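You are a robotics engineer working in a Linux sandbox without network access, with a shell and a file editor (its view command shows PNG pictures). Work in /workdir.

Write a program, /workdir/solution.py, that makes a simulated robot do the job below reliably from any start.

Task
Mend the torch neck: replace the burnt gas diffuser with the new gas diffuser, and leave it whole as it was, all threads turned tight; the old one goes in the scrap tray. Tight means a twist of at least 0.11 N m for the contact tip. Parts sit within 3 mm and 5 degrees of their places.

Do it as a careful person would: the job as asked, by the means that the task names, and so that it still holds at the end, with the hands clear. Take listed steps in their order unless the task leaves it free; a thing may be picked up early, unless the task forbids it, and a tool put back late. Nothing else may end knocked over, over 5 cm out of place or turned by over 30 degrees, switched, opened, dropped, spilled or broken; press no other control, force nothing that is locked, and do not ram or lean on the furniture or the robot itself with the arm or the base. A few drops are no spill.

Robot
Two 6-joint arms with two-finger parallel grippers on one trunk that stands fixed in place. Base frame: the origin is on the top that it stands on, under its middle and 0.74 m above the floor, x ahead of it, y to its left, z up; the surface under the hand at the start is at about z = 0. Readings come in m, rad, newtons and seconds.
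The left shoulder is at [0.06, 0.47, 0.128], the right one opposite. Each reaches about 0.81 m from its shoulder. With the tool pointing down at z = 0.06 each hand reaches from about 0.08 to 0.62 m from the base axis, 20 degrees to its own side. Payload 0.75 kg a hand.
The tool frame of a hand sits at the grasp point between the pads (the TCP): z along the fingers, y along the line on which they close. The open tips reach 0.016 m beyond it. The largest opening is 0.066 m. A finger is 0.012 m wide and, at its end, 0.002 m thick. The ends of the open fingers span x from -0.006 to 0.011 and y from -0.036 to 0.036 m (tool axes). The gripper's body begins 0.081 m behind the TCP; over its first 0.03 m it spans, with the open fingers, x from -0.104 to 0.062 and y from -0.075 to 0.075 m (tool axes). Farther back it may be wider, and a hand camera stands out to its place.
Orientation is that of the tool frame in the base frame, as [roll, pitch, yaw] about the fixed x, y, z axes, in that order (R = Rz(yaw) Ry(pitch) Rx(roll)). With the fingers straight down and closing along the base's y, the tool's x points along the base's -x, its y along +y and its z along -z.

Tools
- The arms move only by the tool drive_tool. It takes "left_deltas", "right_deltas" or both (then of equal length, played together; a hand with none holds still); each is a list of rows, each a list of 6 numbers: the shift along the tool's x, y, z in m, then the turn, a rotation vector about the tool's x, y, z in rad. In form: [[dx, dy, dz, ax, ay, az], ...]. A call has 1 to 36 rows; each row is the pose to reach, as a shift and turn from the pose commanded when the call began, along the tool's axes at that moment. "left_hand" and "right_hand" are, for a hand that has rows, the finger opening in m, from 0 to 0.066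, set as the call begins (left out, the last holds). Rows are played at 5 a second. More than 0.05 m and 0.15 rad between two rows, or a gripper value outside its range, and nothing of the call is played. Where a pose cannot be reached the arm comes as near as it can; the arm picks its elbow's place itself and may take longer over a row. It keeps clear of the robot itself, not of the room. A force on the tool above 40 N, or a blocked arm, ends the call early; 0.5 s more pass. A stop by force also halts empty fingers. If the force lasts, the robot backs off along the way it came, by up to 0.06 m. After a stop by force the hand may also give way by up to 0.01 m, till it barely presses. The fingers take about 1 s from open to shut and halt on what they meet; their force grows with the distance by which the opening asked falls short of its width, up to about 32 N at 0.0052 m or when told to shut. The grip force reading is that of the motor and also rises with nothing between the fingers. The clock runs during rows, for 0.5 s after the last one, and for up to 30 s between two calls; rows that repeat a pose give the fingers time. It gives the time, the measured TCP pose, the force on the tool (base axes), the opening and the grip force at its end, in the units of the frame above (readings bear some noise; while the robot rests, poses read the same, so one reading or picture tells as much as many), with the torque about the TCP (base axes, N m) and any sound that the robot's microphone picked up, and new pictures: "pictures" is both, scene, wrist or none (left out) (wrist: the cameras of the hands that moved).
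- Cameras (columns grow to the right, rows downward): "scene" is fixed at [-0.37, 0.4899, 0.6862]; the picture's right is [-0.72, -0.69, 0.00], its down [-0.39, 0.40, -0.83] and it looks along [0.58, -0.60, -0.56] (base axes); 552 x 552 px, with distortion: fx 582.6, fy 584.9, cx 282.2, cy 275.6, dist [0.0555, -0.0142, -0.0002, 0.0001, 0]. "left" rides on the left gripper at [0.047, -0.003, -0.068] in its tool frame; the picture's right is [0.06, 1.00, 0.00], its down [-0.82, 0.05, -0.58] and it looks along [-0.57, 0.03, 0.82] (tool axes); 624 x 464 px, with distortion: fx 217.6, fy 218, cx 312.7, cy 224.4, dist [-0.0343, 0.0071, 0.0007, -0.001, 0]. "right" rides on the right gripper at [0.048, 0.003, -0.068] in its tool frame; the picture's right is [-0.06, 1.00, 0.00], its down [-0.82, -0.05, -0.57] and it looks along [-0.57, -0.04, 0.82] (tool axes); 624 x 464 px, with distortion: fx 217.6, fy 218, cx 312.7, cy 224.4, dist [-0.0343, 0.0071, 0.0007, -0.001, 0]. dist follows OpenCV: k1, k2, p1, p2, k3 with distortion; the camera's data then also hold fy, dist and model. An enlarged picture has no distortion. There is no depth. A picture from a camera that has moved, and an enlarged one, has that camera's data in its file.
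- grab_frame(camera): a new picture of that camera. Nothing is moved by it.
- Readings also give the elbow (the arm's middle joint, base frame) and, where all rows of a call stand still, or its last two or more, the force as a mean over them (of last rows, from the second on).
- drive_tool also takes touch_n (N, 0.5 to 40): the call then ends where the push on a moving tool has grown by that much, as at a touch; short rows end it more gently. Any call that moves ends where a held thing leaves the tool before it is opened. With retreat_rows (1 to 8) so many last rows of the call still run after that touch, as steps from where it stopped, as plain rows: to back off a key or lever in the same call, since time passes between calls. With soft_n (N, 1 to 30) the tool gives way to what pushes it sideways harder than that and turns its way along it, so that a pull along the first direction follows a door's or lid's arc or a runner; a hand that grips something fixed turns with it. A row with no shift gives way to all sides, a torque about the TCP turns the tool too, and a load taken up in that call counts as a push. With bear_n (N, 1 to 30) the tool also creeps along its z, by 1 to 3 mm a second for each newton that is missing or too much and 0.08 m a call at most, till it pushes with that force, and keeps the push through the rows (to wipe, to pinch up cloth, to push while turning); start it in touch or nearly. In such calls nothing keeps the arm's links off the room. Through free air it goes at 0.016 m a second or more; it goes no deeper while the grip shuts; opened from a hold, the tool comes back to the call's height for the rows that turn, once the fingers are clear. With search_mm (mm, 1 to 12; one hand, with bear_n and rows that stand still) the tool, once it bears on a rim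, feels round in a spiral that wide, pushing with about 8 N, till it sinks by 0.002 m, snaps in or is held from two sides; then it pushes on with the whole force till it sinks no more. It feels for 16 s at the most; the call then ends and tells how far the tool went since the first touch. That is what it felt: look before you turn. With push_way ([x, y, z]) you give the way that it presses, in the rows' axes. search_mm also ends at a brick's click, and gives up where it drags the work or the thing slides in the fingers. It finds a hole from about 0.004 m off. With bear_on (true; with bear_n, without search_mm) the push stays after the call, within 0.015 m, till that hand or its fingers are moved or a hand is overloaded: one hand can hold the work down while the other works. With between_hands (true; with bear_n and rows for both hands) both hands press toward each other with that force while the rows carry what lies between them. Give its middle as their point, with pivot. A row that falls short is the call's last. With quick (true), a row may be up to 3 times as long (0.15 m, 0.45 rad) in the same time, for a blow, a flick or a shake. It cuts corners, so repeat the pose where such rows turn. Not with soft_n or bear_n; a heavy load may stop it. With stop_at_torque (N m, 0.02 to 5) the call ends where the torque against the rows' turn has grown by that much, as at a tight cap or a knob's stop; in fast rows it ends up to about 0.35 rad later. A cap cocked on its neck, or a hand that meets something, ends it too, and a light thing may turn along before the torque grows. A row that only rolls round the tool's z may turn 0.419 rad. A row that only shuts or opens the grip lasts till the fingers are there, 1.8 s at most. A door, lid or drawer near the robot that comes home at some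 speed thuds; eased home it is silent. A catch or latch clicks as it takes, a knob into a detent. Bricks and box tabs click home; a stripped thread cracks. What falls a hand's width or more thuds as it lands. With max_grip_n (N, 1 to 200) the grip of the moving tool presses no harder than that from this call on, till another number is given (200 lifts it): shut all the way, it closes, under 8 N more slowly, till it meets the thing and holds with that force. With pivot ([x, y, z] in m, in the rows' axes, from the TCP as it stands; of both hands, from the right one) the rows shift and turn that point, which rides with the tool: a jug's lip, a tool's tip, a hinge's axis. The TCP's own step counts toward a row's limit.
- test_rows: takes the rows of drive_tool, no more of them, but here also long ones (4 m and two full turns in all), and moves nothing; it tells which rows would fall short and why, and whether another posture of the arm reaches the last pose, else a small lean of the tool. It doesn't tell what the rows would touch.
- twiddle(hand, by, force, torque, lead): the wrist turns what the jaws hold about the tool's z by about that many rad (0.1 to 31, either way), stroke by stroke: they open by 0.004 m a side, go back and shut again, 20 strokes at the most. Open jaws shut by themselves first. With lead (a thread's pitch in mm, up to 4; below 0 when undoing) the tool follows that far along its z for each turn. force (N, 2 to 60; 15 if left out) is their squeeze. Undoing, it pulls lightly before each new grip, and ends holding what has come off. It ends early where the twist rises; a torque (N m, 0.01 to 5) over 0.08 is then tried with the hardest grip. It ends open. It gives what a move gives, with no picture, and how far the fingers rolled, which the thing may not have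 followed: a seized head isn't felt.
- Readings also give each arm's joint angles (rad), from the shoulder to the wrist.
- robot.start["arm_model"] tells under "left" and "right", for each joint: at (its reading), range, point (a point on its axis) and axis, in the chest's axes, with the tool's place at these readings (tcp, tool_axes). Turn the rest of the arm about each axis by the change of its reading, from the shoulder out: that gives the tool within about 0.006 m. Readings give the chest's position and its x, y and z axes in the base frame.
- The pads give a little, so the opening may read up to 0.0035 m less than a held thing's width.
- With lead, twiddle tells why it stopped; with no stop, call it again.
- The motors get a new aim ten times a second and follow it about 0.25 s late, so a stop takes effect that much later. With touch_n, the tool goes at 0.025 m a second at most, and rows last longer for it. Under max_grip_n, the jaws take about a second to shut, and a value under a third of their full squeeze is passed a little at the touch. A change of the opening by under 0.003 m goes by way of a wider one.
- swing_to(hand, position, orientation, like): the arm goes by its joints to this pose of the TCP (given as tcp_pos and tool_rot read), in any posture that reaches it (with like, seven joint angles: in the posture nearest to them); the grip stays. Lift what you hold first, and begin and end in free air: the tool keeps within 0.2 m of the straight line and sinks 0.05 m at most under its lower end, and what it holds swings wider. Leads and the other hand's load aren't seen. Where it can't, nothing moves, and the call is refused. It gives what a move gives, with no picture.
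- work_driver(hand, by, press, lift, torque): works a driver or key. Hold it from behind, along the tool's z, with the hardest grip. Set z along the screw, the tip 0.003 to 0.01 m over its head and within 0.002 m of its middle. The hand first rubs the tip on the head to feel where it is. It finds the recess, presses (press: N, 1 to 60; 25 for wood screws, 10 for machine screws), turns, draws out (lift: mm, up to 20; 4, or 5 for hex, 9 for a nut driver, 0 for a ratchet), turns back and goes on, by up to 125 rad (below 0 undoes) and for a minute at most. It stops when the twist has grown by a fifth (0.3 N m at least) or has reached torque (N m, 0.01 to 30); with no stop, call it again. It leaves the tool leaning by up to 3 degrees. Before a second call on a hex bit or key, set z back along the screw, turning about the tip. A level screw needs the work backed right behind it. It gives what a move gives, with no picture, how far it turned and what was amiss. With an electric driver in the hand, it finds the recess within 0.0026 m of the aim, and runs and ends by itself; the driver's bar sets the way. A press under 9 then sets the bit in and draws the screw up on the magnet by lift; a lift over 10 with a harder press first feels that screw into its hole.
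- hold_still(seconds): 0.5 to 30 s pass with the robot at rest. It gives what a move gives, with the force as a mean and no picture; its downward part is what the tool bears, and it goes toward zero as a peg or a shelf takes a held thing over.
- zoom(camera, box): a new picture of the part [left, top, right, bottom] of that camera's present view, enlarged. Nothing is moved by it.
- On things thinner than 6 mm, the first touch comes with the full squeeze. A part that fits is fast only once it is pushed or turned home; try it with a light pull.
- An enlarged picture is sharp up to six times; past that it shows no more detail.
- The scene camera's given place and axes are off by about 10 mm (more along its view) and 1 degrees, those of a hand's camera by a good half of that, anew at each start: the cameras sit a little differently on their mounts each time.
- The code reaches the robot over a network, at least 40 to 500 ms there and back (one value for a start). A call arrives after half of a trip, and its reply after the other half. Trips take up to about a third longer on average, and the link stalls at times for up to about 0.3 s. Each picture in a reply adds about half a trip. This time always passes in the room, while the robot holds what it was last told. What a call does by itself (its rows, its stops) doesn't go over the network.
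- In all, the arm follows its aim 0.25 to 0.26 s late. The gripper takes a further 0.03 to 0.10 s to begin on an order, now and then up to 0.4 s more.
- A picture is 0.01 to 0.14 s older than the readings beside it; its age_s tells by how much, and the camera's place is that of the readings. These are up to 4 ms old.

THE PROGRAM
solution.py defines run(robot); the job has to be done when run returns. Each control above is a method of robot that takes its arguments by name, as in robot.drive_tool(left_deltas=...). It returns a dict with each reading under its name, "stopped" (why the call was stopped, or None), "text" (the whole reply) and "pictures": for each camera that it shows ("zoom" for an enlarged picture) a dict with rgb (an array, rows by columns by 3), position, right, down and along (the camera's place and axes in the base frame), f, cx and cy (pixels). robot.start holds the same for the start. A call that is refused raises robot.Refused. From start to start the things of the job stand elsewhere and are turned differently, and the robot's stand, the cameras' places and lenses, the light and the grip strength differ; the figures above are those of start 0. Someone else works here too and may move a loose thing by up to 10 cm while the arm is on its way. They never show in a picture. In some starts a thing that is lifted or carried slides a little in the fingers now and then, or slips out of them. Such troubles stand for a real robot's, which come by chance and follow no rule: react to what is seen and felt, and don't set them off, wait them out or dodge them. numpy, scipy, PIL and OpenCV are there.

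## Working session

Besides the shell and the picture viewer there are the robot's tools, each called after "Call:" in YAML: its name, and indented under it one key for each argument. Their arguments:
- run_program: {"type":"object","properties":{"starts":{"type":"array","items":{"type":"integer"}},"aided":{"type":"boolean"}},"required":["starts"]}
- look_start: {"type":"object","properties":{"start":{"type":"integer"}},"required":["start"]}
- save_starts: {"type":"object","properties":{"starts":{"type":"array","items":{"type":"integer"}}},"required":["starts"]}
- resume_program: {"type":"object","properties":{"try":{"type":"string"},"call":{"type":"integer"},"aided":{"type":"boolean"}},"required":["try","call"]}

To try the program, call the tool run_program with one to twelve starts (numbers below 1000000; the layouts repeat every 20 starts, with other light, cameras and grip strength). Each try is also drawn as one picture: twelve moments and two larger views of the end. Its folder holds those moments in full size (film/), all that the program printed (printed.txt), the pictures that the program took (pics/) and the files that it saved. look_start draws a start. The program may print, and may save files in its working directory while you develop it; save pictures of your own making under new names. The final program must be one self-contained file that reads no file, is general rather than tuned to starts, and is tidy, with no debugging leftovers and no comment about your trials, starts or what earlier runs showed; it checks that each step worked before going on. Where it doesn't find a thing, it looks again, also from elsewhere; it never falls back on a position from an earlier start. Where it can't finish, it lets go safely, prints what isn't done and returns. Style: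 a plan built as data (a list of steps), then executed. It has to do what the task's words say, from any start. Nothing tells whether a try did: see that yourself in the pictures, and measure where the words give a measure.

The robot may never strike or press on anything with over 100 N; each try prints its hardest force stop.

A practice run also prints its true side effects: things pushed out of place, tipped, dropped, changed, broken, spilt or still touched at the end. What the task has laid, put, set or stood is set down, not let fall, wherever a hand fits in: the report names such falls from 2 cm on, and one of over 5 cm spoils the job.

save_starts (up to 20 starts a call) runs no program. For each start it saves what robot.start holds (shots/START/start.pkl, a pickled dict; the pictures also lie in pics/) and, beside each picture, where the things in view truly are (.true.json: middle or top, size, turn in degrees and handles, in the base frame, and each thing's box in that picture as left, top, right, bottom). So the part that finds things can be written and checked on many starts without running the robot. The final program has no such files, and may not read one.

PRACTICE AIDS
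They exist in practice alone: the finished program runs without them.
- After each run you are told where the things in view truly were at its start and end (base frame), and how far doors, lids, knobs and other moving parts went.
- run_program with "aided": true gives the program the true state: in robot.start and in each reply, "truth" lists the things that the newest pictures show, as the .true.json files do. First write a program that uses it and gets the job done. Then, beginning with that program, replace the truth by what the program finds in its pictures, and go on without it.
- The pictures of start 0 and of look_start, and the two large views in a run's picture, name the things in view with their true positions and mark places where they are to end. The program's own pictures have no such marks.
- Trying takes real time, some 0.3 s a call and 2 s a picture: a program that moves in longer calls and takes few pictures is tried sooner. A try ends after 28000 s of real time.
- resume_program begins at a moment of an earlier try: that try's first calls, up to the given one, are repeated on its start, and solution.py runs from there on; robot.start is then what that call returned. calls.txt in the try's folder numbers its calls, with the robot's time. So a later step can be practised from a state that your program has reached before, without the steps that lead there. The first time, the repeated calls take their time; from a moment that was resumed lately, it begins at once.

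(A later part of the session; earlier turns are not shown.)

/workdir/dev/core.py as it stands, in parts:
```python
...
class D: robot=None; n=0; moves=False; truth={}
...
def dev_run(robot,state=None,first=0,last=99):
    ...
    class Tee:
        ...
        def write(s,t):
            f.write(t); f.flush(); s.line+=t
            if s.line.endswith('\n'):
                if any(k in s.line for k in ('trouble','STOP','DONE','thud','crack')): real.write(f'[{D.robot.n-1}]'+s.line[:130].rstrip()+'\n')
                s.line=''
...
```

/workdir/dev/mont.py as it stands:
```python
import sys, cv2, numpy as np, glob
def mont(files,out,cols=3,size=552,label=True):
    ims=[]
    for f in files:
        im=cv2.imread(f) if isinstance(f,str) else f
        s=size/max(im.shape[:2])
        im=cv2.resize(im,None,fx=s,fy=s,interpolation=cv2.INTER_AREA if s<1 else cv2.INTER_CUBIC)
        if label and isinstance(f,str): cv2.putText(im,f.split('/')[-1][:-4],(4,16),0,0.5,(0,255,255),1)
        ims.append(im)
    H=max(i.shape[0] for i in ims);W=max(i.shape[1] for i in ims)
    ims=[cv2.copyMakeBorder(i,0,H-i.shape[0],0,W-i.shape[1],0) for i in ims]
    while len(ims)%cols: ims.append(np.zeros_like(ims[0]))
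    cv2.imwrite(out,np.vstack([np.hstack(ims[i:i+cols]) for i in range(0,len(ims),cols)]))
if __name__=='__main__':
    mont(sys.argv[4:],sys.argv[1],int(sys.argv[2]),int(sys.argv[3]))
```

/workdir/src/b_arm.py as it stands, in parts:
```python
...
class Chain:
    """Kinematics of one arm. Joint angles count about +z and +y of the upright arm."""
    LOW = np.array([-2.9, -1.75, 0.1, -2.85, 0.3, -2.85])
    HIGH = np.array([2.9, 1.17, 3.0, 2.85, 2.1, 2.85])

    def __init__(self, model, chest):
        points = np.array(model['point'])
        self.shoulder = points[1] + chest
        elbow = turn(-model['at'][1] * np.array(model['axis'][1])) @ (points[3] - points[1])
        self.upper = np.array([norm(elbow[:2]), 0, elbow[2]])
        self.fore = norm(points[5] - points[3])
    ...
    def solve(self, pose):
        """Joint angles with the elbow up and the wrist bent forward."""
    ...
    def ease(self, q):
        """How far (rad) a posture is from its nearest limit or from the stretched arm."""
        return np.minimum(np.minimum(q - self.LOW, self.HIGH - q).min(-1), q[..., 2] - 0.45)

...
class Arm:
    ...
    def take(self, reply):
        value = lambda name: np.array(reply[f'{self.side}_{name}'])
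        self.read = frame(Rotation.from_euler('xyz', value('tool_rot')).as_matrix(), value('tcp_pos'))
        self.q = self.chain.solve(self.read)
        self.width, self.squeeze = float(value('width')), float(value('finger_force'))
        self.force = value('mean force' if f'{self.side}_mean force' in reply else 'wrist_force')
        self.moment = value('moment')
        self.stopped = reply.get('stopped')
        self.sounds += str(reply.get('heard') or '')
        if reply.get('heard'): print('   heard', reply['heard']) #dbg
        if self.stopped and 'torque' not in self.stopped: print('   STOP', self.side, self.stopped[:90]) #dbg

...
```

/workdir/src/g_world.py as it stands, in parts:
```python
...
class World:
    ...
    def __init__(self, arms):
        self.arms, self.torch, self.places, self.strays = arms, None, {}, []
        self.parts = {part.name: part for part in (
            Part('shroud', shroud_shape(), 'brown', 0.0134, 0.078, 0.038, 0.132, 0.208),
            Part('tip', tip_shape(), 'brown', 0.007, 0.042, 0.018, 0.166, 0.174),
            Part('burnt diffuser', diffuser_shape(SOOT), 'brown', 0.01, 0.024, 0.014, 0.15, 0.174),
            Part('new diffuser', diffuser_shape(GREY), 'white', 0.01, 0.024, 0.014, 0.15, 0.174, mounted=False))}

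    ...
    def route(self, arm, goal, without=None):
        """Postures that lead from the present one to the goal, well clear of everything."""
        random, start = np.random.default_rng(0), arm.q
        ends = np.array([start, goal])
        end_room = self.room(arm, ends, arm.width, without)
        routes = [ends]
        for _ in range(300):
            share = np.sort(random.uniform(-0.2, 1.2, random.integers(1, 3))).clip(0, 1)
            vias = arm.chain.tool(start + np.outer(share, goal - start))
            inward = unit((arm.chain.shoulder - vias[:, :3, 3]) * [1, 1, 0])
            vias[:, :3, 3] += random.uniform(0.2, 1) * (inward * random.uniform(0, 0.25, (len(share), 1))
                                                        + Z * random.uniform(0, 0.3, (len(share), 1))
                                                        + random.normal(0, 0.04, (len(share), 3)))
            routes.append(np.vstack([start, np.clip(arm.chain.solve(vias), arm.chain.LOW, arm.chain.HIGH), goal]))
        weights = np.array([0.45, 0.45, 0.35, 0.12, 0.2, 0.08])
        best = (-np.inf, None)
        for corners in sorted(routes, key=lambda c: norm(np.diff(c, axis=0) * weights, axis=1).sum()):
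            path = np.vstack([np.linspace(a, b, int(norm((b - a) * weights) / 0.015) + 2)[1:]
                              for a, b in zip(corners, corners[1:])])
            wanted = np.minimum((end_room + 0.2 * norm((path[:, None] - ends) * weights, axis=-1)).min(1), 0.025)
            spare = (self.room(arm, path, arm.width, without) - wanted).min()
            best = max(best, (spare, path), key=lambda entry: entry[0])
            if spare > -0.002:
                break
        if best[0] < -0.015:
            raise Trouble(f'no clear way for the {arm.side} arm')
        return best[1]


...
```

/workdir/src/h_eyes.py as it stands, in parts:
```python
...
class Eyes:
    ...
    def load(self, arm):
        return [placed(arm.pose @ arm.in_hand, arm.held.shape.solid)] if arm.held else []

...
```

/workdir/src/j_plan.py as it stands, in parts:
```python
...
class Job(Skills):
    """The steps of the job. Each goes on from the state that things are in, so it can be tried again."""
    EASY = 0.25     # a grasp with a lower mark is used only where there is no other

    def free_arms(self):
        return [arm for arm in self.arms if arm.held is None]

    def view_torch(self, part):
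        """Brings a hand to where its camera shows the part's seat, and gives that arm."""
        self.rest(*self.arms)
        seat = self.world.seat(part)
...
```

```bash
cd /workdir/dev; cat > tx.py <<'EOF'
import sys,glob,pickle,numpy as np
run=glob.glob(f'/workdir/runs/{sys.argv[1]}*')[0]; h=sys.argv[2]; a,b=int(sys.argv[3]),int(sys.argv[4])
with open(run+'/log/all.pkl','rb') as f:
    while True:
        try: n,name,kw,r=pickle.load(f)
        except EOFError: break
        if a<=n<=b and h+'_deltas' in kw:
            print(n,r[h+'_tcp_pos'],r[h+'_joint angles'],[l[:330] for l in r['text'].split('\n') if not l.startswith(('left','right','chest','t:'))or 'short' in l])
EOF
python tx.py 043_start8 left 170 184; grep -l -i "short" ../runs/04[23]*/calls.txt; python - <<'EOF'
import pickle,glob,collections
c=collections.Counter()
for run in sorted(glob.glob('/workdir/runs/04[23]*')):
    f=open(run+'/log/all.pkl','rb')
    while True:
        try: n,name,kw,r=pickle.load(f)
        except EOFError: break
        for k in r:
            if not k.startswith(('left_','right_','chest','left joints','right joints')) and k not in('t','text','stopped','pictures','truth','heard','arm_model'): c[(run[-7:],k)]+=1
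print(c)
EOF
```

```text
170 [0.2241, 0.3997, 0.1361] [0.377, -0.59, 0.0, 2.412, 0.026, 1.293, -0.091] []
171 [0.2225, 0.4138, 0.1363] [0.318, -0.607, 0.0, 2.421, 0.014, 1.312, 0.007] []
172 [0.2223, 0.4139, 0.1362] [0.318, -0.607, 0.0, 2.423, 0.012, 1.314, 0.007] []
173 [0.2358, 0.3892, 0.363] [0.497, -0.447, 0.0, 1.539, -0.073, 2.035, -0.592] []
174 [0.2693, 0.1183, 0.348] [1.117, 0.291, 0.0, 0.768, -0.194, 2.059, -1.107] []
175 [0.1219, -0.0487, 0.2599] [1.545, 0.801, 0.0, 0.211, -0.279, 2.066, -1.454] ['left hand out of reach, approached as far as the arm can: row 27 (row 27: the arm is stretched; short by 0.005 m and 0.0 rad)']
176 [0.1237, -0.0321, 0.2603] [1.541, 0.794, 0.0, 0.223, -0.297, 2.142, -1.477] ['left hand out of reach, approached as far as the arm can: row 2 (row 2: the arm is stretched; short by 0.006 m and 0.035 rad)']
177 [0.0744, 0.0177, 0.2623] [1.656, 0.499, 0.0, 0.77, -0.298, 2.026, -1.585] ["left hand out of reach, approached as far as the arm can: row 4 (row 4: the arm would meet the robot's body; short by 0.008 m and 0.035 rad)"]
178 [0.3039, 0.1581, 0.2792] [1.035, 0.195, 0.0, 1.171, -0.265, 1.855, -1.014] []
179 [0.3088, 0.3409, 0.3116] [0.817, -0.178, 0.0, 1.58, -0.517, 1.906, -1.415] []
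180 [0.3574, 0.5224, 0.3212] [0.279, -0.309, 0.0, 1.751, -0.726, 1.627, -1.58] []
181 [0.4151, 0.6306, 0.3677] [-0.03, -0.26, 0.0, 1.705, -0.925, 1.222, -2.119] []
182 [0.5374, 0.6234, 0.4561] [-0.084, -0.073, 0.0, 1.417, -0.965, 0.757, -3.056] ['left hand out of reach, approached as far as the arm can: row 14 (row 14: joint 6 at its end (1 is at the shoulder); short by 0.006 m and 0.035 rad)']
183 [0.5384, 0.6232, 0.4589] [-0.084, -0.073, 0.0, 1.417, -0.977, 0.745, -3.056] ['left hand out of reach, approached as far as the arm can: row 1 (row 1: joint 6 at its end (1 is at the shoulder); short by 0.005 m and 0.07 rad)']
Counter({('start12', 'stops so far'): 99, ('_start4', 'taken'): 23, ('_start5', 'taken'): 17, ('_start7', 'taken'): 16, ('start12', 'taken'): 15, ('_start0', 'taken'): 14, ('_start3', 'taken'): 14, ('_start1', 'taken'): 14, ('start10', 'taken'): 14, ('start11', 'taken'): 14, ('_start6', 'taken'): 14, ('_start9', 'taken'): 14, ('_start8', 'taken'): 11, ('_start5', '2.69 times; it has an f, cx and cy of its own'): 6, ('_start0', '3.80 times; it has an f, cx and cy of its own'): 5, ('_start4', '3.41 times; it has an f, cx and cy of its own'): 5, ('_start4', '2.16 times; it has an f, cx and cy of its own'): 5, ('start12', '3.75 times; it has an f, cx and cy of its own'): 5, ('_start8', 'left hand out of reach, approached as far as the arm can'): 5, ('_start5', '3.31 times; it has an f, cx and cy of its own'): 4, ('_start1', '3.46 times; it has an f, cx and cy of its own'): 4, ('start10', '3.64 times; it has an f, cx and cy of its own'): 4, ('start10', '3.90 times; it has an f, cx and cy of its own'): 4, ('start10', '1.69 times; it has an f, cx and cy of its own'): 4, ('_start9', '1.71 times; it has an f, cx and cy of its own'): 4, ('_start0', '1.76 times; it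 has an f, cx and cy of its own'): 3, ('_start3', '3.31 times; it has an f, cx and cy of its own'): 3, ('_start3', '1.87 times; it has an f, cx and cy of its own'): 3, ('_start4', '3.39 times; it has an f, cx and cy of its own'): 3, ('_start4', '1.41 times; it has an f, cx and cy of its own'): 3, ('_start4', '5.50 times; it has an f, cx and cy of its own'): 3, ('_start4', '1.42 times; it has an f, cx and cy of its own'): 3, ('_start5', '3.44 times; it has an f, cx and cy of its own'): 3, ('_start5', '1.52 times; it has an f, cx and cy of its own'): 3, ('start10', '2.24 times; it has an f, cx and cy of its own'): 3, ('start11', '3.90 times; it has an f, cx and cy of its own'): 3, ('_start6', '1.73 times; it has an f, cx and cy of its own'): 3, ('_start7', '3.51 times; it has an f, cx and cy of its own'): 3, ('_start7', '2.34 times; it has an f, cx and cy of its own'): 3, ('_start9', '2.39 times; it has an f, cx and cy of its own'): 3, ('_start9', '3.70 times; it has an f, cx and cy of its own'): 3, ('_start0', '3.36 times; it has an f, cx and cy of its own'): 2, ('_start0', '3.44 times; it has an f, cx and cy of its own'): 2, ('_start0', '1.77 times; it has an f, cx and cy of its own'): 2, ('_start0', '2.00 times; it has an f, cx and cy of its own'): 2, ('_start0', '2.84 times; it has an f, cx and cy of its own'): 2, ('_start0', '2.73 times; it has an f, cx and cy of its own'): 2, ('_start0', '3.94 times; it has an f, cx and cy of its own'): 2, ('_start0', '2.78 times; it has an f, cx and cy of its own'): 2, ('_start3', '3.41 times; it has an f, cx and cy of its own'): 2, ('_start3', '4.06 times; it has an f, cx and cy of its own'): 2, ('_start3', '4.17 times; it has an f, cx and cy of its own'): 2, ('_start3', '2.44 times; it has an f, cx and cy of its own'): 2, ('_start4',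 '3.44 times; it has an f, cx and cy of its own'): 2, ('_start4', '4.09 times; it has an f, cx and cy of its own'): 2, ('_start4', '2.76 times; it has an f, cx and cy of its own'): 2, ('_start4', '3.11 times; it has an f, cx and cy of its own'): 2, ('_start5', '3.36 times; it has an f, cx and cy of its own'): 2, ('_start5', '2.91 times; it has an f, cx and cy of its own'): 2, ('_start1', '3.36 times; it has an f, cx and cy of its own'): 2, ('_start1', '2.37 times; it has an f, cx and cy of its own'): 2, ('_start1', '3.55 times; it has an f, cx and cy of its own'): 2, ('_start1', '3.56 times; it has an f, cx and cy of its own'): 2, ('_start1', '3.53 times; it has an f, cx and cy of its own'): 2, ('_start1', '2.41 times; it has an f, cx and cy of its own'): 2, ('_start1', '3.06 times; it has an f, cx and cy of its own'): 2, ('_start1', '1.53 times; it has an f, cx and cy of its own'): 2, ('start10', '3.39 times; it has an f, cx and cy of its own'): 2, ('start10', '3.41 times; it has an f, cx and cy of its own'): 2, ('start10', '2.79 times; it has an f, cx and cy of its own'): 2, ('start10', '1.67 times; it has an f, cx and cy of its own'): 2, ('start10', '2.51 times; it has an f, cx and cy of its own'): 2, ('start10', '2.22 times; it has an f, cx and cy of its own'): 2, ('start10', '3.61 times; it has an f, cx and cy of its own'): 2, ('start10', '1.90 times; it has an f, cx and cy of its own'): 2, ('start11', '3.36 times; it has an f, cx and cy of its own'): 2, ('start11', '3.44 times; it has an f, cx and cy of its own'): 2, ('start11', '2.43 times; it has an f, cx and cy of its own'): 2, ('start11', '2.08 times; it has an f, cx and cy of its own'): 2, ('start11', '3.25 times; it has an f, cx and cy of its own'): 2, ('start11', '2.05 times; it has an f, cx and cy of its own'):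 2, ('start11', '1.50 times; it has an f, cx and cy of its own'): 2, ('start11', '1.51 times; it has an f, cx and cy of its own'): 2, ('start12', '3.36 times; it has an f, cx and cy of its own'): 2, ('start12', '3.44 times; it has an f, cx and cy of its own'): 2, ('start12', '1.73 times; it has an f, cx and cy of its own'): 2, ('start12', '3.72 times; it has an f, cx and cy of its own'): 2, ('start12', '2.38 times; it has an f, cx and cy of its own'): 2, ('start12', '2.30 times; it has an f, cx and cy of its own'): 2, ('start12', '1.84 times; it has an f, cx and cy of its own'): 2, ('start12', '2.87 times; it has an f, cx and cy of its own'): 2, ('start12', '1.45 times; it has an f, cx and cy of its own'): 2, ('_start6', '3.34 times; it has an f, cx and cy of its own'): 2, ('_start6', '3.44 times; it has an f, cx and cy of its own'): 2, ('_start6', '4.31 times; it has an f, cx and cy of its own'): 2, ('_start6', '3.80 times; it has an f, cx and cy of its own'): 2, ('_start6', '3.76 times; it has an f, cx and cy of its own'): 2, ('_start6', '3.70 times; it has an f, cx and cy of its own'): 2, ('_start6', '2.40 times; it has an f, cx and cy of its own'): 2, ('_start6', '3.00 times; it has an f, cx and cy of its own'): 2, ('_start7', '3.39 times; it has an f, cx and cy of its own'): 2, ('_start7', '3.44 times; it has an f, cx and cy of its own'): 2, ('_start7', '3.38 times; it has an f, cx and cy of its own'): 2, ('_start7', '1.80 times; it has an f, cx and cy of its own'): 2, ('_start7', '3.57 times; it has an f, cx and cy of its own'): 2, ('_start7', '2.35 times; it has an f, cx and cy of its own'): 2, ('_start7', '4.01 times; it has an f, cx and cy of its own'): 2, ('_start7', '1.54 times; it has an f, cx and cy of its own'): 2, ('_start8', '3.36 times; it has an f, cx and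 cy of its own'): 2, ('_start8', '3.44 times; it has an f, cx and cy of its own'): 2, ('_start8', '1.68 times; it has an f, cx and cy of its own'): 2, ('_start9', '3.36 times; it has an f, cx and cy of its own'): 2, ('_start9', '3.41 times; it has an f, cx and cy of its own'): 2, ('_start9', '2.76 times; it has an f, cx and cy of its own'): 2, ('_start9', '1.72 times; it has an f, cx and cy of its own'): 2, ('_start9', '4.32 times; it has an f, cx and cy of its own'): 2, ('_start9', '2.36 times; it has an f, cx and cy of its own'): 2, ('_start9', '2.38 times; it has an f, cx and cy of its own'): 2, ('_start0', '5.71 times; it has an f, cx and cy of its own'): 1, ('_start0', '2.83 times; it has an f, cx and cy of its own'): 1, ('_start0', '1.94 times; it has an f, cx and cy of its own'): 1, ('_start0', '4.86 times; it has an f, cx and cy of its own'): 1, ('_start0', '2.40 times; it has an f, cx and cy of its own'): 1, ('_start0', '2.69 times; it has an f, cx and cy of its own'): 1, ('_start0', '4.67 times; it has an f, cx and cy of its own'): 1, ('_start0', '2.41 times; it has an f, cx and cy of its own'): 1, ('_start0', '2.04 times; it has an f, cx and cy of its own'): 1, ('_start0', '3.86 times; it has an f, cx and cy of its own'): 1, ('_start0', '3.83 times; it has an f, cx and cy of its own'): 1, ('_start0', '4.74 times; it has an f, cx and cy of its own'): 1, ('_start0', '3.78 times; it has an f, cx and cy of its own'): 1, ('_start0', '4.42 times; it has an f, cx and cy of its own'): 1, ('_start0', '2.37 times; it has an f, cx and cy of its own'): 1, ('_start0', '4.08 times; it has an f, cx and cy of its own'): 1, ('_start0', '2.43 times; it has an f, cx and cy of its own'): 1, ('_start0', '5.77 times; it has an f, cx and cy of its own'): 1, ('_start0', '2.74 times;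 it has an f, cx and cy of its own'): 1, ('_start0', '4.72 times; it has an f, cx and cy of its own'): 1, ('_start0', '4.53 times; it has an f, cx and cy of its own'): 1, ('_start0', '2.99 times; it has an f, cx and cy of its own'): 1, ('_start0', '4.82 times; it has an f, cx and cy of its own'): 1, ('_start0', '2.86 times; it has an f, cx and cy of its own'): 1, ('_start0', '2.49 times; it has an f, cx and cy of its own'): 1, ('_start0', 'stopped in row 26 (right hand)'): 1, ('_start0', '2.12 times; it has an f, cx and cy of its own'): 1, ('_start0', '3.39 times; it has an f, cx and cy of its own'): 1, ('_start0', 'stopped in row 8 (right hand)'): 1, ('_start0', '2.15 times; it has an f, cx and cy of its own'): 1, ('_start0', '3.47 times; it has an f, cx and cy of its own'): 1, ('_start0', '2.42 times; it has an f, cx and cy of its own'): 1, ('_start0', '1.75 times; it has an f, cx and cy of its own'): 1, ('_start0', '2.94 times; it has an f, cx and cy of its own'): 1, ('_start0', '4.24 times; it has an f, cx and cy of its own'): 1, ('_start0', '3.95 times; it has an f, cx and cy of its own'): 1, ('_start0', '2.72 times; it has an f, cx and cy of its own'): 1, ('_start0', '3.04 times; it has an f, cx and cy of its own'): 1, ('_start3', '5.72 times; it has an f, cx and cy of its own'): 1, ('_start3', '3.04 times; it has an f, cx and cy of its own'): 1, ('_start3', '2.05 times; it has an f, cx and cy of its own'): 1, ('_start3', '1.90 times; it has an f, cx and cy of its own'): 1, ('_start3', '1.91 times; it has an f, cx and cy of its own'): 1, ('_start3', '2.25 times; it has an f, cx and cy of its own'): 1, ('_start3', '2.70 times; it has an f, cx and cy of its own'): 1, ('_start3', '4.48 times; it has an f, cx and cy of its own'): 1, ('_start3', '2.61 times; it has an f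, cx and cy of its own'): 1, ('_start3', '2.18 times; it has an f, cx and cy of its own'): 1, ('_start3', '2.45 times; it has an f, cx and cy of its own'): 1, ('_start3', '4.40 times; it has an f, cx and cy of its own'): 1, ('_start3', '2.41 times; it has an f, cx and cy of its own'): 1, ('_start3', '2.54 times; it has an f, cx and cy of its own'): 1, ('_start3', '2.08 times; it has an f, cx and cy of its own'): 1, ('_start3', '4.10 times; it has an f, cx and cy of its own'): 1, ('_start3', '4.13 times; it has an f, cx and cy of its own'): 1, ('_start3', '4.98 times; it has an f, cx and cy of its own'): 1, ('_start3', '3.97 times; it has an f, cx and cy of its own'): 1, ('_start3', '4.71 times; it has an f, cx and cy of its own'): 1, ('_start3', '2.49 times; it has an f, cx and cy of its own'): 1, ('_start3', '4.39 times; it has an f, cx and cy of its own'): 1, ('_start3', '4.20 times; it has an f, cx and cy of its own'): 1, ('_start3', '2.51 times; it has an f, cx and cy of its own'): 1, ('_start3', '5.78 times; it has an f, cx and cy of its own'): 1, ('_start3', '2.52 times; it has an f, cx and cy of its own'): 1, ('_start3', '2.43 times; it has an f, cx and cy of its own'): 1, ('_start3', '4.36 times; it has an f, cx and cy of its own'): 1, ('_start3', '4.05 times; it has an f, cx and cy of its own'): 1, ('_start3', '2.82 times; it has an f, cx and cy of its own'): 1, ('_start3', '4.45 times; it has an f, cx and cy of its own'): 1, ('_start3', '2.66 times; it has an f, cx and cy of its own'): 1, ('_start3', '2.31 times; it has an f, cx and cy of its own'): 1, ('_start3', 'stopped in row 25 (right hand)'): 1, ('_start3', '2.01 times; it has an f, cx and cy of its own'): 1, ('_start3', '3.17 times; it has an f, cx and cy of its own'): 1, ('_start3', 'stopped in row 5 (right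 hand)'): 1, ('_start3', '1.99 times; it has an f, cx and cy of its own'): 1, ('_start3', '3.11 times; it has an f, cx and cy of its own'): 1, ('_start3', '2.72 times; it has an f, cx and cy of its own'): 1, ('_start3', '2.17 times; it has an f, cx and cy of its own'): 1, ('_start3', '1.86 times; it has an f, cx and cy of its own'): 1, ('_start3', '4.69 times; it has an f, cx and cy of its own'): 1, ('_start3', '4.57 times; it has an f, cx and cy of its own'): 1, ('_start3', '3.21 times; it has an f, cx and cy of its own'): 1, ('_start3', '3.63 times; it has an f, cx and cy of its own'): 1, ('_start4', '5.69 times; it has an f, cx and cy of its own'): 1, ('_start4', '2.65 times; it has an f, cx and cy of its own'): 1, ('_start4', '1.53 times; it has an f, cx and cy of its own'): 1, ('_start4', '1.70 times; it has an f, cx and cy of its own'): 1, ('_start4', '2.48 times; it has an f, cx and cy of its own'): 1, ('_start4', '4.16 times; it has an f, cx and cy of its own'): 1, ('_start4', '2.42 times; it has an f, cx and cy of its own'): 1, ('_start4', '2.02 times; it has an f, cx and cy of its own'): 1, ('_start4', '2.18 times; it has an f, cx and cy of< truncated 9466 characters >s; it has an f, cx and cy of its own'): 1, ('start10', 'stopped in row 7 (right hand)'): 1, ('start10', '1.87 times; it has an f, cx and cy of its own'): 1, ('start10', '2.88 times; it has an f, cx and cy of its own'): 1, ('start10', '2.39 times; it has an f, cx and cy of its own'): 1, ('start10', '2.86 times; it has an f, cx and cy of its own'): 1, ('start10', '4.17 times; it has an f, cx and cy of its own'): 1, ('start10', '1.70 times; it has an f, cx and cy of its own'): 1, ('start10', '3.19 times; it has an f, cx and cy of its own'): 1, ('start11', '5.56 times; it has an f, cx and cy of its own'):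 1, ('start11', '5.54 times; it has an f, cx and cy of its own'): 1, ('start11', '5.81 times; it has an f, cx and cy of its own'): 1, ('start11', '5.85 times; it has an f, cx and cy of its own'): 1, ('start11', '2.75 times; it has an f, cx and cy of its own'): 1, ('start11', '1.67 times; it has an f, cx and cy of its own'): 1, ('start11', '1.49 times; it has an f, cx and cy of its own'): 1, ('start11', '1.55 times; it has an f, cx and cy of its own'): 1, ('start11', '1.86 times; it has an f, cx and cy of its own'): 1, ('start11', '4.04 times; it has an f, cx and cy of its own'): 1, ('start11', '2.34 times; it has an f, cx and cy of its own'): 1, ('start11', '1.98 times; it has an f, cx and cy of its own'): 1, ('start11', '2.19 times; it has an f, cx and cy of its own'): 1, ('start11', '1.68 times; it has an f, cx and cy of its own'): 1, ('start11', '3.31 times; it has an f, cx and cy of its own'): 1, ('start11', '3.33 times; it has an f, cx and cy of its own'): 1, ('start11', '4.11 times; it has an f, cx and cy of its own'): 1, ('start11', '3.15 times; it has an f, cx and cy of its own'): 1, ('start11', '3.70 times; it has an f, cx and cy of its own'): 1, ('start11', '3.28 times; it has an f, cx and cy of its own'): 1, ('start11', '2.07 times; it has an f, cx and cy of its own'): 1, ('start11', '3.23 times; it has an f, cx and cy of its own'): 1, ('start11', '3.46 times; it has an f, cx and cy of its own'): 1, ('start11', '3.21 times; it has an f, cx and cy of its own'): 1, ('start11', '1.95 times; it has an f, cx and cy of its own'): 1, ('start11', '5.43 times; it has an f, cx and cy of its own'): 1, ('start11', '2.03 times; it has an f, cx and cy of its own'): 1, ('start11', '2.25 times; it has an f, cx and cy of its own'): 1, ('start11', '3.59 times; it has an f, cx and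 cy of its own'): 1, ('start11', '2.57 times; it has an f, cx and cy of its own'): 1, ('start11', '4.09 times; it has an f, cx and cy of its own'): 1, ('start11', 'stopped in row 25 (right hand)'): 1, ('start11', '1.70 times; it has an f, cx and cy of its own'): 1, ('start11', '2.59 times; it has an f, cx and cy of its own'): 1, ('start11', 'stopped in row 5 (right hand)'): 1, ('start11', '1.75 times; it has an f, cx and cy of its own'): 1, ('start11', '2.71 times; it has an f, cx and cy of its own'): 1, ('start11', '2.47 times; it has an f, cx and cy of its own'): 1, ('start11', '1.79 times; it has an f, cx and cy of its own'): 1, ('start11', '2.86 times; it has an f, cx and cy of its own'): 1, ('start11', '4.17 times; it has an f, cx and cy of its own'): 1, ('start11', '2.77 times; it has an f, cx and cy of its own'): 1, ('start11', '3.10 times; it has an f, cx and cy of its own'): 1, ('start12', '5.61 times; it has an f, cx and cy of its own'): 1, ('start12', '5.70 times; it has an f, cx and cy of its own'): 1, ('start12', '5.94 times; it has an f, cx and cy of its own'): 1, ('start12', '2.86 times; it has an f, cx and cy of its own'): 1, ('start12', '1.90 times; it has an f, cx and cy of its own'): 1, ('start12', '2.02 times; it has an f, cx and cy of its own'): 1, ('start12', '2.48 times; it has an f, cx and cy of its own'): 1, ('start12', '3.94 times; it has an f, cx and cy of its own'): 1, ('start12', '2.51 times; it has an f, cx and cy of its own'): 1, ('start12', '2.10 times; it has an f, cx and cy of its own'): 1, ('start12', '2.21 times; it has an f, cx and cy of its own'): 1, ('start12', '4.05 times; it has an f, cx and cy of its own'): 1, ('start12', '2.39 times; it has an f, cx and cy of its own'): 1, ('start12', '1.95 times; it has an f, cx and cy of its own'):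 1, ('start12', '4.53 times; it has an f, cx and cy of its own'): 1, ('start12', '3.81 times; it has an f, cx and cy of its own'): 1, ('start12', '5.60 times; it has an f, cx and cy of its own'): 1, ('start12', '5.44 times; it has an f, cx and cy of its own'): 1, ('start12', '4.35 times; it has an f, cx and cy of its own'): 1, ('start12', '2.40 times; it has an f, cx and cy of its own'): 1, ('start12', '4.19 times; it has an f, cx and cy of its own'): 1, ('start12', '3.91 times; it has an f, cx and cy of its own'): 1, ('start12', '2.44 times; it has an f, cx and cy of its own'): 1, ('start12', '5.79 times; it has an f, cx and cy of its own'): 1, ('start12', '2.20 times; it has an f, cx and cy of its own'): 1, ('start12', '4.15 times; it has an f, cx and cy of its own'): 1, ('start12', 'stopped in row 2 (right hand)'): 1, ('start12', '3.87 times; it has an f, cx and cy of its own'): 1, ('start12', '2.66 times; it has an f, cx and cy of its own'): 1, ('start12', '4.16 times; it has an f, cx and cy of its own'): 1, ('start12', '2.54 times; it has an f, cx and cy of its own'): 1, ('start12', '2.14 times; it has an f, cx and cy of its own'): 1, ('start12', 'stopped in row 26 (right hand)'): 1, ('start12', 'stopped in row 5 (right hand)'): 1, ('start12', '2.85 times; it has an f, cx and cy of its own'): 1, ('start12', '1.67 times; it has an f, cx and cy of its own'): 1, ('start12', '1.44 times; it has an f, cx and cy of its own'): 1, ('start12', '1.43 times; it has an f, cx and cy of its own'): 1, ('start12', '4.09 times; it has an f, cx and cy of its own'): 1, ('start12', '3.79 times; it has an f, cx and cy of its own'): 1, ('start12', '2.73 times; it has an f, cx and cy of its own'): 1, ('start12', '3.06 times; it has an f, cx and cy of its own'): 1, ('_start6', '5.67 times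; it has an f, cx and cy of its own'): 1, ('_start6', '2.78 times; it has an f, cx and cy of its own'): 1, ('_start6', '1.53 times; it has an f, cx and cy of its own'): 1, ('_start6', '1.54 times; it has an f, cx and cy of its own'): 1, ('_start6', '1.86 times; it has an f, cx and cy of its own'): 1, ('_start6', '1.55 times; it has an f, cx and cy of its own'): 1, ('_start6', '2.59 times; it has an f, cx and cy of its own'): 1, ('_start6', '4.44 times; it has an f, cx and cy of its own'): 1, ('_start6', '2.58 times; it has an f, cx and cy of its own'): 1, ('_start6', '2.17 times; it has an f, cx and cy of its own'): 1, ('_start6', '2.35 times; it has an f, cx and cy of its own'): 1, ('_start6', '2.42 times; it has an f, cx and cy of its own'): 1, ('_start6', '1.98 times; it has an f, cx and cy of its own'): 1, ('_start6', '4.51 times; it has an f, cx and cy of its own'): 1, ('_start6', '3.40 times; it has an f, cx and cy of its own'): 1, ('_start6', '4.36 times; it has an f, cx and cy of its own'): 1, ('_start6', '2.32 times; it has an f, cx and cy of its own'): 1, ('_start6', '3.90 times; it has an f, cx and cy of its own'): 1, ('_start6', '3.79 times; it has an f, cx and cy of its own'): 1, ('_start6', '2.26 times; it has an f, cx and cy of its own'): 1, ('_start6', '5.73 times; it has an f, cx and cy of its own'): 1, ('_start6', '2.41 times; it has an f, cx and cy of its own'): 1, ('_start6', '2.50 times; it has an f, cx and cy of its own'): 1, ('_start6', '4.04 times; it has an f, cx and cy of its own'): 1, ('_start6', '2.76 times; it has an f, cx and cy of its own'): 1, ('_start6', '4.43 times; it has an f, cx and cy of its own'): 1, ('_start6', '2.64 times; it has an f, cx and cy of its own'): 1, ('_start6', '2.28 times; it has an f, cx and cy of its own'): 1, ('_start6',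 'stopped in row 25 (right hand)'): 1, ('_start6', '1.93 times; it has an f, cx and cy of its own'): 1, ('_start6', 'stopped in row 4 (right hand)'): 1, ('_start6', '1.92 times; it has an f, cx and cy of its own'): 1, ('_start6', '2.54 times; it has an f, cx and cy of its own'): 1, ('_start6', '2.03 times; it has an f, cx and cy of its own'): 1, ('_start6', '1.75 times; it has an f, cx and cy of its own'): 1, ('_start6', '3.15 times; it has an f, cx and cy of its own'): 1, ('_start6', '4.53 times; it has an f, cx and cy of its own'): 1, ('_start6', '1.74 times; it has an f, cx and cy of its own'): 1, ('_start6', '4.28 times; it has an f, cx and cy of its own'): 1, ('_start6', '3.05 times; it has an f, cx and cy of its own'): 1, ('_start6', '3.46 times; it has an f, cx and cy of its own'): 1, ('_start7', '5.93 times; it has an f, cx and cy of its own'): 1, ('_start7', '2.85 times; it has an f, cx and cy of its own'): 1, ('_start7', '1.81 times; it has an f, cx and cy of its own'): 1, ('_start7', '1.62 times; it has an f, cx and cy of its own'): 1, ('_start7', '1.63 times; it has an f, cx and cy of its own'): 1, ('_start7', '1.96 times; it has an f, cx and cy of its own'): 1, ('_start7', '3.58 times; it has an f, cx and cy of its own'): 1, ('_start7', '4.08 times; it has an f, cx and cy of its own'): 1, ('_start7', '4.11 times; it has an f, cx and cy of its own'): 1, ('_start7', '2.61 times; it has an f, cx and cy of its own'): 1, ('_start7', '4.17 times; it has an f, cx and cy of its own'): 1, ('_start7', '2.58 times; it has an f, cx and cy of its own'): 1, ('_start7', '2.16 times; it has an f, cx and cy of its own'): 1, ('_start7', '2.36 times; it has an f, cx and cy of its own'): 1, ('_start7', '4.19 times; it has an f, cx and cy of its own'): 1, ('_start7', '2.15 times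; it has an f, cx and cy of its own'): 1, ('_start7', '4.32 times; it has an f, cx and cy of its own'): 1, ('_start7', '3.59 times; it has an f, cx and cy of its own'): 1, ('_start7', '4.21 times; it has an f, cx and cy of its own'): 1, ('_start7', '3.49 times; it has an f, cx and cy of its own'): 1, ('_start7', '4.03 times; it has an f, cx and cy of its own'): 1, ('_start7', '3.71 times; it has an f, cx and cy of its own'): 1, ('_start7', '2.31 times; it has an f, cx and cy of its own'): 1, ('_start7', '5.77 times; it has an f, cx and cy of its own'): 1, ('_start7', '2.43 times; it has an f, cx and cy of its own'): 1, ('_start7', '4.31 times; it has an f, cx and cy of its own'): 1, ('_start7', '2.69 times; it has an f, cx and cy of its own'): 1, ('_start7', '4.23 times; it has an f, cx and cy of its own'): 1, ('_start7', '2.70 times; it has an f, cx and cy of its own'): 1, ('_start7', '2.23 times; it has an f, cx and cy of its own'): 1, ('_start7', 'stopped in row 25 (left hand)'): 1, ('_start7', '1.92 times; it has an f, cx and cy of its own'): 1, ('_start7', '3.00 times; it has an f, cx and cy of its own'): 1, ('_start7', 'stopped in row 7 (left hand)'): 1, ('_start7', '1.93 times; it has an f, cx and cy of its own'): 1, ('_start7', '3.02 times; it has an f, cx and cy of its own'): 1, ('_start7', '2.90 times; it has an f, cx and cy of its own'): 1, ('_start7', '1.56 times; it has an f, cx and cy of its own'): 1, ('_start7', '1.57 times; it has an f, cx and cy of its own'): 1, ('_start7', '3.85 times; it has an f, cx and cy of its own'): 1, ('_start7', '2.83 times; it has an f, cx and cy of its own'): 1, ('_start7', '3.20 times; it has an f, cx and cy of its own'): 1, ('_start7', '3.70 times; it has an f, cx and cy of its own'): 1, ('_start7', '4.04 times; it has an f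, cx and cy of its own'): 1, ('_start7', '3.36 times; it has an f, cx and cy of its own'): 1, ('_start7', '3.33 times; it has an f, cx and cy of its own'): 1, ('_start7', '4.12 times; it has an f, cx and cy of its own'): 1, ('_start8', '5.65 times; it has an f, cx and cy of its own'): 1, ('_start8', '2.83 times; it has an f, cx and cy of its own'): 1, ('_start8', '1.82 times; it has an f, cx and cy of its own'): 1, ('_start8', '2.00 times; it has an f, cx and cy of its own'): 1, ('_start8', '2.71 times; it has an f, cx and cy of its own'): 1, ('_start8', '4.41 times; it has an f, cx and cy of its own'): 1, ('_start8', '2.69 times; it has an f, cx and cy of its own'): 1, ('_start8', '2.26 times; it has an f, cx and cy of its own'): 1, ('_start8', '2.52 times; it has an f, cx and cy of its own'): 1, ('_start8', '4.58 times; it has an f, cx and cy of its own'): 1, ('_start8', '2.35 times; it has an f, cx and cy of its own'): 1, ('_start8', '1.93 times; it has an f, cx and cy of its own'): 1, ('_start8', '3.64 times; it has an f, cx and cy of its own'): 1, ('_start8', '3.63 times; it has an f, cx and cy of its own'): 1, ('_start8', '4.49 times; it has an f, cx and cy of its own'): 1, ('_start8', '2.51 times; it has an f, cx and cy of its own'): 1, ('_start8', '3.26 times; it has an f, cx and cy of its own'): 1, ('_start9', '5.72 times; it has an f, cx and cy of its own'): 1, ('_start9', '1.82 times; it has an f, cx and cy of its own'): 1, ('_start9', '1.98 times; it has an f, cx and cy of its own'): 1, ('_start9', '2.63 times; it has an f, cx and cy of its own'): 1, ('_start9', '4.30 times; it has an f, cx and cy of its own'): 1, ('_start9', '2.57 times; it has an f, cx and cy of its own'): 1, ('_start9', '2.17 times; it has an f, cx and cy of its own'): 1, ('_start9', '4.33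 times; it has an f, cx and cy of its own'): 1, ('_start9', '2.27 times; it has an f, cx and cy of its own'): 1, ('_start9', '1.91 times; it has an f, cx and cy of its own'): 1, ('_start9', '3.67 times; it has an f, cx and cy of its own'): 1, ('_start9', '3.61 times; it has an f, cx and cy of its own'): 1, ('_start9', '3.77 times; it has an f, cx and cy of its own'): 1, ('_start9', '4.36 times; it has an f, cx and cy of its own'): 1, ('_start9', '3.73 times; it has an f, cx and cy of its own'): 1, ('_start9', '4.13 times; it has an f, cx and cy of its own'): 1, ('_start9', '3.89 times; it has an f, cx and cy of its own'): 1, ('_start9', '5.82 times; it has an f, cx and cy of its own'): 1, ('_start9', '2.44 times; it has an f, cx and cy of its own'): 1, ('_start9', '4.29 times; it has an f, cx and cy of its own'): 1, ('_start9', '3.99 times; it has an f, cx and cy of its own'): 1, ('_start9', '2.66 times; it has an f, cx and cy of its own'): 1, ('_start9', '2.26 times; it has an f, cx and cy of its own'): 1, ('_start9', 'stopped in row 27 (right hand)'): 1, ('_start9', '1.95 times; it has an f, cx and cy of its own'): 1, ('_start9', '3.07 times; it has an f, cx and cy of its own'): 1, ('_start9', 'stopped in row 5 (right hand)'): 1, ('_start9', '1.94 times; it has an f, cx and cy of its own'): 1, ('_start9', '3.05 times; it has an f, cx and cy of its own'): 1, ('_start9', '1.86 times; it has an f, cx and cy of its own'): 1, ('_start9', '2.84 times; it has an f, cx and cy of its own'): 1, ('_start9', '4.21 times; it has an f, cx and cy of its own'): 1, ('_start9', '4.01 times; it has an f, cx and cy of its own'): 1, ('_start9', '2.86 times; it has an f, cx and cy of its own'): 1, ('_start9', '3.24 times; it has an f, cx and cy of its own'): 1})
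```

```bash
cd /workdir; python - <<'EOF'
p='/workdir/src/b_arm.py'; s=open(p).read()
s=s.replace("LOW = np.array([-2.9, -1.75, 0.1, -2.85, 0.3, -2.85])","LOW = np.array([-2.9, -1.75, 0.45, -2.85, 0.3, -2.85])")
s=s.replace("return np.minimum(np.minimum(q - self.LOW, self.HIGH - q).min(-1), q[..., 2] - 0.45)","return np.minimum(q - self.LOW, self.HIGH - q).min(-1)")
s=s.replace("self.stopped = reply.get('stopped')","self.stopped = reply.get('stopped') or ('out of reach' if 'out of reach' in reply.get('text', '') else None)")
open(p,'w').write(s)
p='/workdir/src/g_world.py'; s=open(p).read()
s=s.replace("np.clip(arm.chain.solve(vias), arm.chain.LOW, arm.chain.HIGH)","np.clip(arm.chain.solve(vias), arm.chain.LOW + 0.1, arm.chain.HIGH - 0.1)")
s=s.replace("random, start = np.random.default_rng(0), arm.q","random, start = self.random, arm.q")
s=s.replace("        self.arms, self.torch, self.places, self.strays = arms, None, {}, []\n","        self.arms, self.torch, self.places, self.strays = arms, None, {}, []\n        self.random = np.random.default_rng(0)\n")
s=s.replace("        if best[0] < -0.015:","        if best[0] < -0.002: print('   ROUTE spare', best[0]) #dbg\n        if best[0] < -0.015:")
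open(p,'w').write(s)
p='/workdir/src/j_plan.py'; s=open(p).read()
s=s.replace("EASY = 0.25","EASY = 0.33")
open(p,'w').write(s)
p='/workdir/dev/core.py'; s=open(p).read()
s=s.replace("'thud','crack'","'thud','crack','ROUTE'")
open(p,'w').write(s)
EOF
cd dev; python -c "import core"
```

```text
(no output)
```

Call:
run_program:
  starts: [8,13,14,15,16,17,18,19]
  aided: true

```text
start 8: the program ran to its end; ended at 743 s after 376 calls; force stops 0; side effects: none; picture: runs/044_start8/film.png
truly, at the start (base frame, m): gas diffuser middle [0.12, -0.065, 0.012], turned -33.0 degrees; gas shroud middle [0.14, -0.01, 0.171], turned -90.0 degrees; scrap tray top [0.08, 0.194, 0.004], turned -86.0 degrees; leaflet middle [0.379, 0.101, 0.133], turned -90.0 degrees; clipboard middle [0.42, -0.45, 0.009], turned -86.0 degrees; scrap tray middle [0.08, 0.194, 0.015], turned -86.0 degrees
truly, at the end (base frame, m): gas diffuser middle [0.14, -0.011, 0.162], turned 30.0 degrees; contact tip middle [0.14, -0.01, 0.187], turned 137.0 degrees; gas shroud middle [0.14, -0.01, 0.171], turned -91.0 degrees; burnt gas diffuser middle [0.069, 0.2, 0.016], turned 169.0 degrees; scrap tray top [0.08, 0.194, 0.004], turned -86.0 degrees; clipboard middle [0.42, -0.45, 0.009], turned -86.0 degrees; scrap tray middle [0.08, 0.194, 0.015], turned -86.0 degrees; tip block middle [0.085, -0.172, 0.01], turned -53.0 degrees; leaflet middle [0.379, 0.101, 0.133], turned -90.0 degrees
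[74]  trouble: the new diffuser is not where it was
[376]DONE 377 cpu 23

start 13: the program ran to its end; ended at 649 s after 337 calls; force stops 0; side effects: none; picture: runs/044_start13/film.png
truly, at the start (base frame, m): gas diffuser middle [0.125, -0.163, 0.012], turned 126.0 degrees; gas shroud middle [0.09, -0.01, 0.171], turned -90.0 degrees; scrap tray top [0.085, 0.235, 0.004], turned -77.0 degrees; clipboard middle [0.37, -0.45, 0.009], turned -86.0 degrees; leaflet middle [0.365, 0.009, 0.133], turned -83.0 degrees; scrap tray middle [0.085, 0.235, 0.015], turned -77.0 degrees
truly, at the end (base frame, m): gas diffuser middle [0.089, -0.01, 0.162], turned 155.0 degrees; contact tip middle [0.09, -0.01, 0.187], turned 137.0 degrees; gas shroud middle [0.09, -0.01, 0.171], turned -89.0 degrees; burnt gas diffuser middle [0.089, 0.233, 0.016], turned -151.0 degrees; scrap tray top [0.084, 0.234, 0.004], turned -77.0 degrees; clipboard middle [0.37, -0.45, 0.009], turned -86.0 degrees; scrap tray middle [0.084, 0.234, 0.015], turned -77.0 degrees; leaflet middle [0.365, 0.009, 0.133], turned -83.0 degrees; tip block middle [-0.067, -0.142, 0.01], turned -56.0 degrees
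[337]DONE 338 cpu 21

start 14: the program ran to its end; ended at 780 s after 368 calls; force stops 0; side effects: none; picture: runs/044_start14/film.png
truly, at the start (base frame, m): gas diffuser middle [0.154, -0.02, 0.012], turned -147.0 degrees; contact tip middle [0.24, 0.04, 0.187], turned -90.0 degrees; gas shroud middle [0.24, 0.04, 0.171], turned -90.0 degrees; scrap tray top [0.187, 0.29, 0.004], turned -52.0 degrees; scrap tray middle [0.187, 0.29, 0.015], turned -52.0 degrees; leaflet middle [0.51, 0.142, 0.133], turned -79.0 degrees; clipboard middle [0.52, -0.4, 0.009], turned -86.0 degrees
truly, at the end (base frame, m): contact tip middle [0.24, 0.04, 0.187], turned 136.0 degrees; gas shroud middle [0.24, 0.04, 0.171], turned -101.0 degrees; burnt gas diffuser middle [0.183, 0.287, 0.016], turned -6.0 degrees; scrap tray top [0.187, 0.29, 0.004], turned -52.0 degrees; scrap tray middle [0.187, 0.29, 0.015], turned -52.0 degrees; clipboard middle [0.52, -0.4, 0.009], turned -86.0 degrees; tip block middle [0.065, -0.104, 0.01], turned -81.0 degrees; leaflet middle [0.51, 0.142, 0.133], turned -79.0 degrees
[368]DONE 369 cpu 24

start 15: the program ran to its end; ended at 677 s after 381 calls; force stops 0; side effects: none; picture: runs/044_start15/film.png
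truly, at the start (base frame, m): gas diffuser middle [0.187, -0.093, 0.012], turned -108.0 degrees; contact tip middle [0.24, -0.06, 0.187], turned -90.0 degrees; gas shroud middle [0.24, -0.06, 0.171], turned -90.0 degrees; scrap tray top [0.231, 0.16, 0.004], turned -120.0 degrees; clipboard middle [0.52, -0.5, 0.009], turned -86.0 degrees; tip block middle [0.09, -0.238, 0.01], turned -114.0 degrees; scrap tray middle [0.231, 0.16, 0.015], turned -120.0 degrees
truly, at the end (base frame, m): gas diffuser middle [0.24, -0.061, 0.162], turned -169.0 degrees; contact tip middle [0.24, -0.06, 0.187], turned 139.0 degrees; gas shroud middle [0.24, -0.06, 0.171], turned 87.0 degrees; burnt gas diffuser middle [0.23, 0.16, 0.016], turned -46.0 degrees; scrap tray top [0.232, 0.159, 0.004], turned -120.0 degrees; tip block middle [0.09, -0.238, 0.01], turned -114.0 degrees; scrap tray middle [0.232, 0.159, 0.015], turned -120.0 degrees; clipboard middle [0.52, -0.5, 0.009], turned -86.0 degrees; leaflet middle [0.447, 0.066, 0.133], turned -85.0 degrees
[381]DONE 382 cpu 22

start 16: the program ran to its end; ended at 703 s after 401 calls; force stops 0; side effects: none; picture: runs/044_start16/film.png
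truly, at the start (base frame, m): gas diffuser middle [0.036, -0.102, 0.012], turned 131.0 degrees; contact tip middle [0.14, -0.06, 0.187], turned -90.0 degrees; gas shroud middle [0.14, -0.06, 0.171], turned -90.0 degrees; scrap tray top [0.074, 0.194, 0.004], turned -84.0 degrees; leaflet middle [0.423, -0.022, 0.133], turned -97.0 degrees; tip block middle [0.069, -0.33, 0.01], turned -87.0 degrees
truly, at the end (base frame, m): gas diffuser middle [0.141, -0.061, 0.162], turned 68.0 degrees; contact tip middle [0.14, -0.06, 0.187], turned 138.0 degrees; gas shroud middle [0.14, -0.06, 0.171], turned -134.0 degrees; burnt gas diffuser middle [0.081, 0.19, 0.016], turned -174.0 degrees; scrap tray top [0.074, 0.193, 0.004], turned -84.0 degrees; tip block middle [0.069, -0.33, 0.01], turned -87.0 degrees; clipboard middle [0.42, -0.5, 0.009], turned -86.0 degrees; scrap tray middle [0.074, 0.193, 0.015], turned -84.0 degrees; leaflet middle [0.423, -0.022, 0.133], turned -97.0 degrees
[17]   ROUTE spare -0.0033390251191118235
[59]   ROUTE spare -0.006066497249567579
[401]DONE 402 cpu 28

start 17: the program ran to its end; ended at 806 s after 353 calls; force stops 0; side effects: none; picture: runs/044_start17/film.png
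truly, at the start (base frame, m): gas diffuser middle [0.163, -0.088, 0.012], turned -88.0 degrees; contact tip middle [0.24, 0.04, 0.187], turned -90.0 degrees; gas shroud middle [0.24, 0.04, 0.171], turned -90.0 degrees; scrap tray top [0.107, 0.151, 0.004], turned -123.0 degrees; leaflet middle [0.48, 0.093, 0.133], turned -106.0 degrees; scrap tray middle [0.107, 0.151, 0.015], turned -123.0 degrees; clipboard middle [0.52, -0.4, 0.009], turned -86.0 degrees; tip block middle [0.244, -0.206, 0.01], turned -98.0 degrees
truly, at the end (base frame, m): gas diffuser middle [0.24, 0.04, 0.162], turned -105.0 degrees; contact tip middle [0.24, 0.04, 0.187], turned 139.0 degrees; gas shroud middle [0.24, 0.04, 0.171], turned -133.0 degrees; burnt gas diffuser middle [0.106, 0.162, 0.016], turned -48.0 degrees; scrap tray top [0.106, 0.15, 0.004], turned -123.0 degrees; tip block middle [0.244, -0.206, 0.01], turned -98.0 degrees; scrap tray middle [0.106, 0.15, 0.015], turned -123.0 degrees; clipboard middle [0.52, -0.4, 0.009], turned -86.0 degrees; leaflet middle [0.48, 0.093, 0.133], turned -106.0 degrees
[353]DONE 354 cpu 21

start 18: the program ran to its end; ended at 779 s after 371 calls; force stops 0; side effects: none; picture: runs/044_start18/film.png
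truly, at the start (base frame, m): gas diffuser middle [0.089, -0.117, 0.012], turned -34.0 degrees; contact tip middle [0.14, -0.06, 0.187], turned -90.0 degrees; gas shroud middle [0.14, -0.06, 0.171], turned -90.0 degrees; scrap tray top [0.036, 0.158, 0.004], turned -83.0 degrees; leaflet middle [0.408, -0.048, 0.133], turned -106.0 degrees; tip block middle [0.081, -0.227, 0.01], turned -110.0 degrees
truly, at the end (base frame, m): gas diffuser middle [0.14, -0.061, 0.162], turned -58.0 degrees; contact tip middle [0.14, -0.06, 0.187], turned 139.0 degrees; gas shroud middle [0.14, -0.06, 0.171], turned 105.0 degrees; burnt gas diffuser middle [0.041, 0.161, 0.016], turned -173.0 degrees; scrap tray top [0.035, 0.157, 0.004], turned -83.0 degrees; clipboard middle [0.42, -0.5, 0.009], turned -86.0 degrees; tip block middle [0.081, -0.227, 0.01], turned -110.0 degrees; scrap tray middle [0.035, 0.157, 0.015], turned -83.0 degrees; leaflet middle [0.408, -0.048, 0.133], turned -106.0 degrees
[371]DONE 372 cpu 25

start 19: the program ran to its end; ended at 700 s after 400 calls; force stops 0; side effects: none; picture: runs/044_start19/film.png
truly, at the start (base frame, m): gas diffuser middle [0.208, -0.043, 0.012], turned -83.0 degrees; gas shroud middle [0.34, -0.06, 0.171], turned -90.0 degrees; scrap tray top [0.206, 0.084, 0.004], turned -115.0 degrees; tip block middle [0.319, -0.275, 0.01], turned -81.0 degrees
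truly, at the end (base frame, m): gas diffuser middle [0.34, -0.059, 0.162], turned -105.0 degrees; contact tip middle [0.34, -0.06, 0.187], turned 138.0 degrees; gas shroud middle [0.34, -0.06, 0.171], turned -91.0 degrees; burnt gas diffuser middle [0.206, 0.087, 0.016], turned -56.0 degrees; scrap tray top [0.206, 0.085, 0.004], turned -115.0 degrees; tip block middle [0.319, -0.275, 0.01], turned -81.0 degrees; scrap tray middle [0.206, 0.085, 0.015], turned -115.0 degrees; clipboard middle [0.62, -0.5, 0.009], turned -86.0 degrees
[179]  trouble: the new diffuser is not where it was
[400]DONE 401 cpu 22
```

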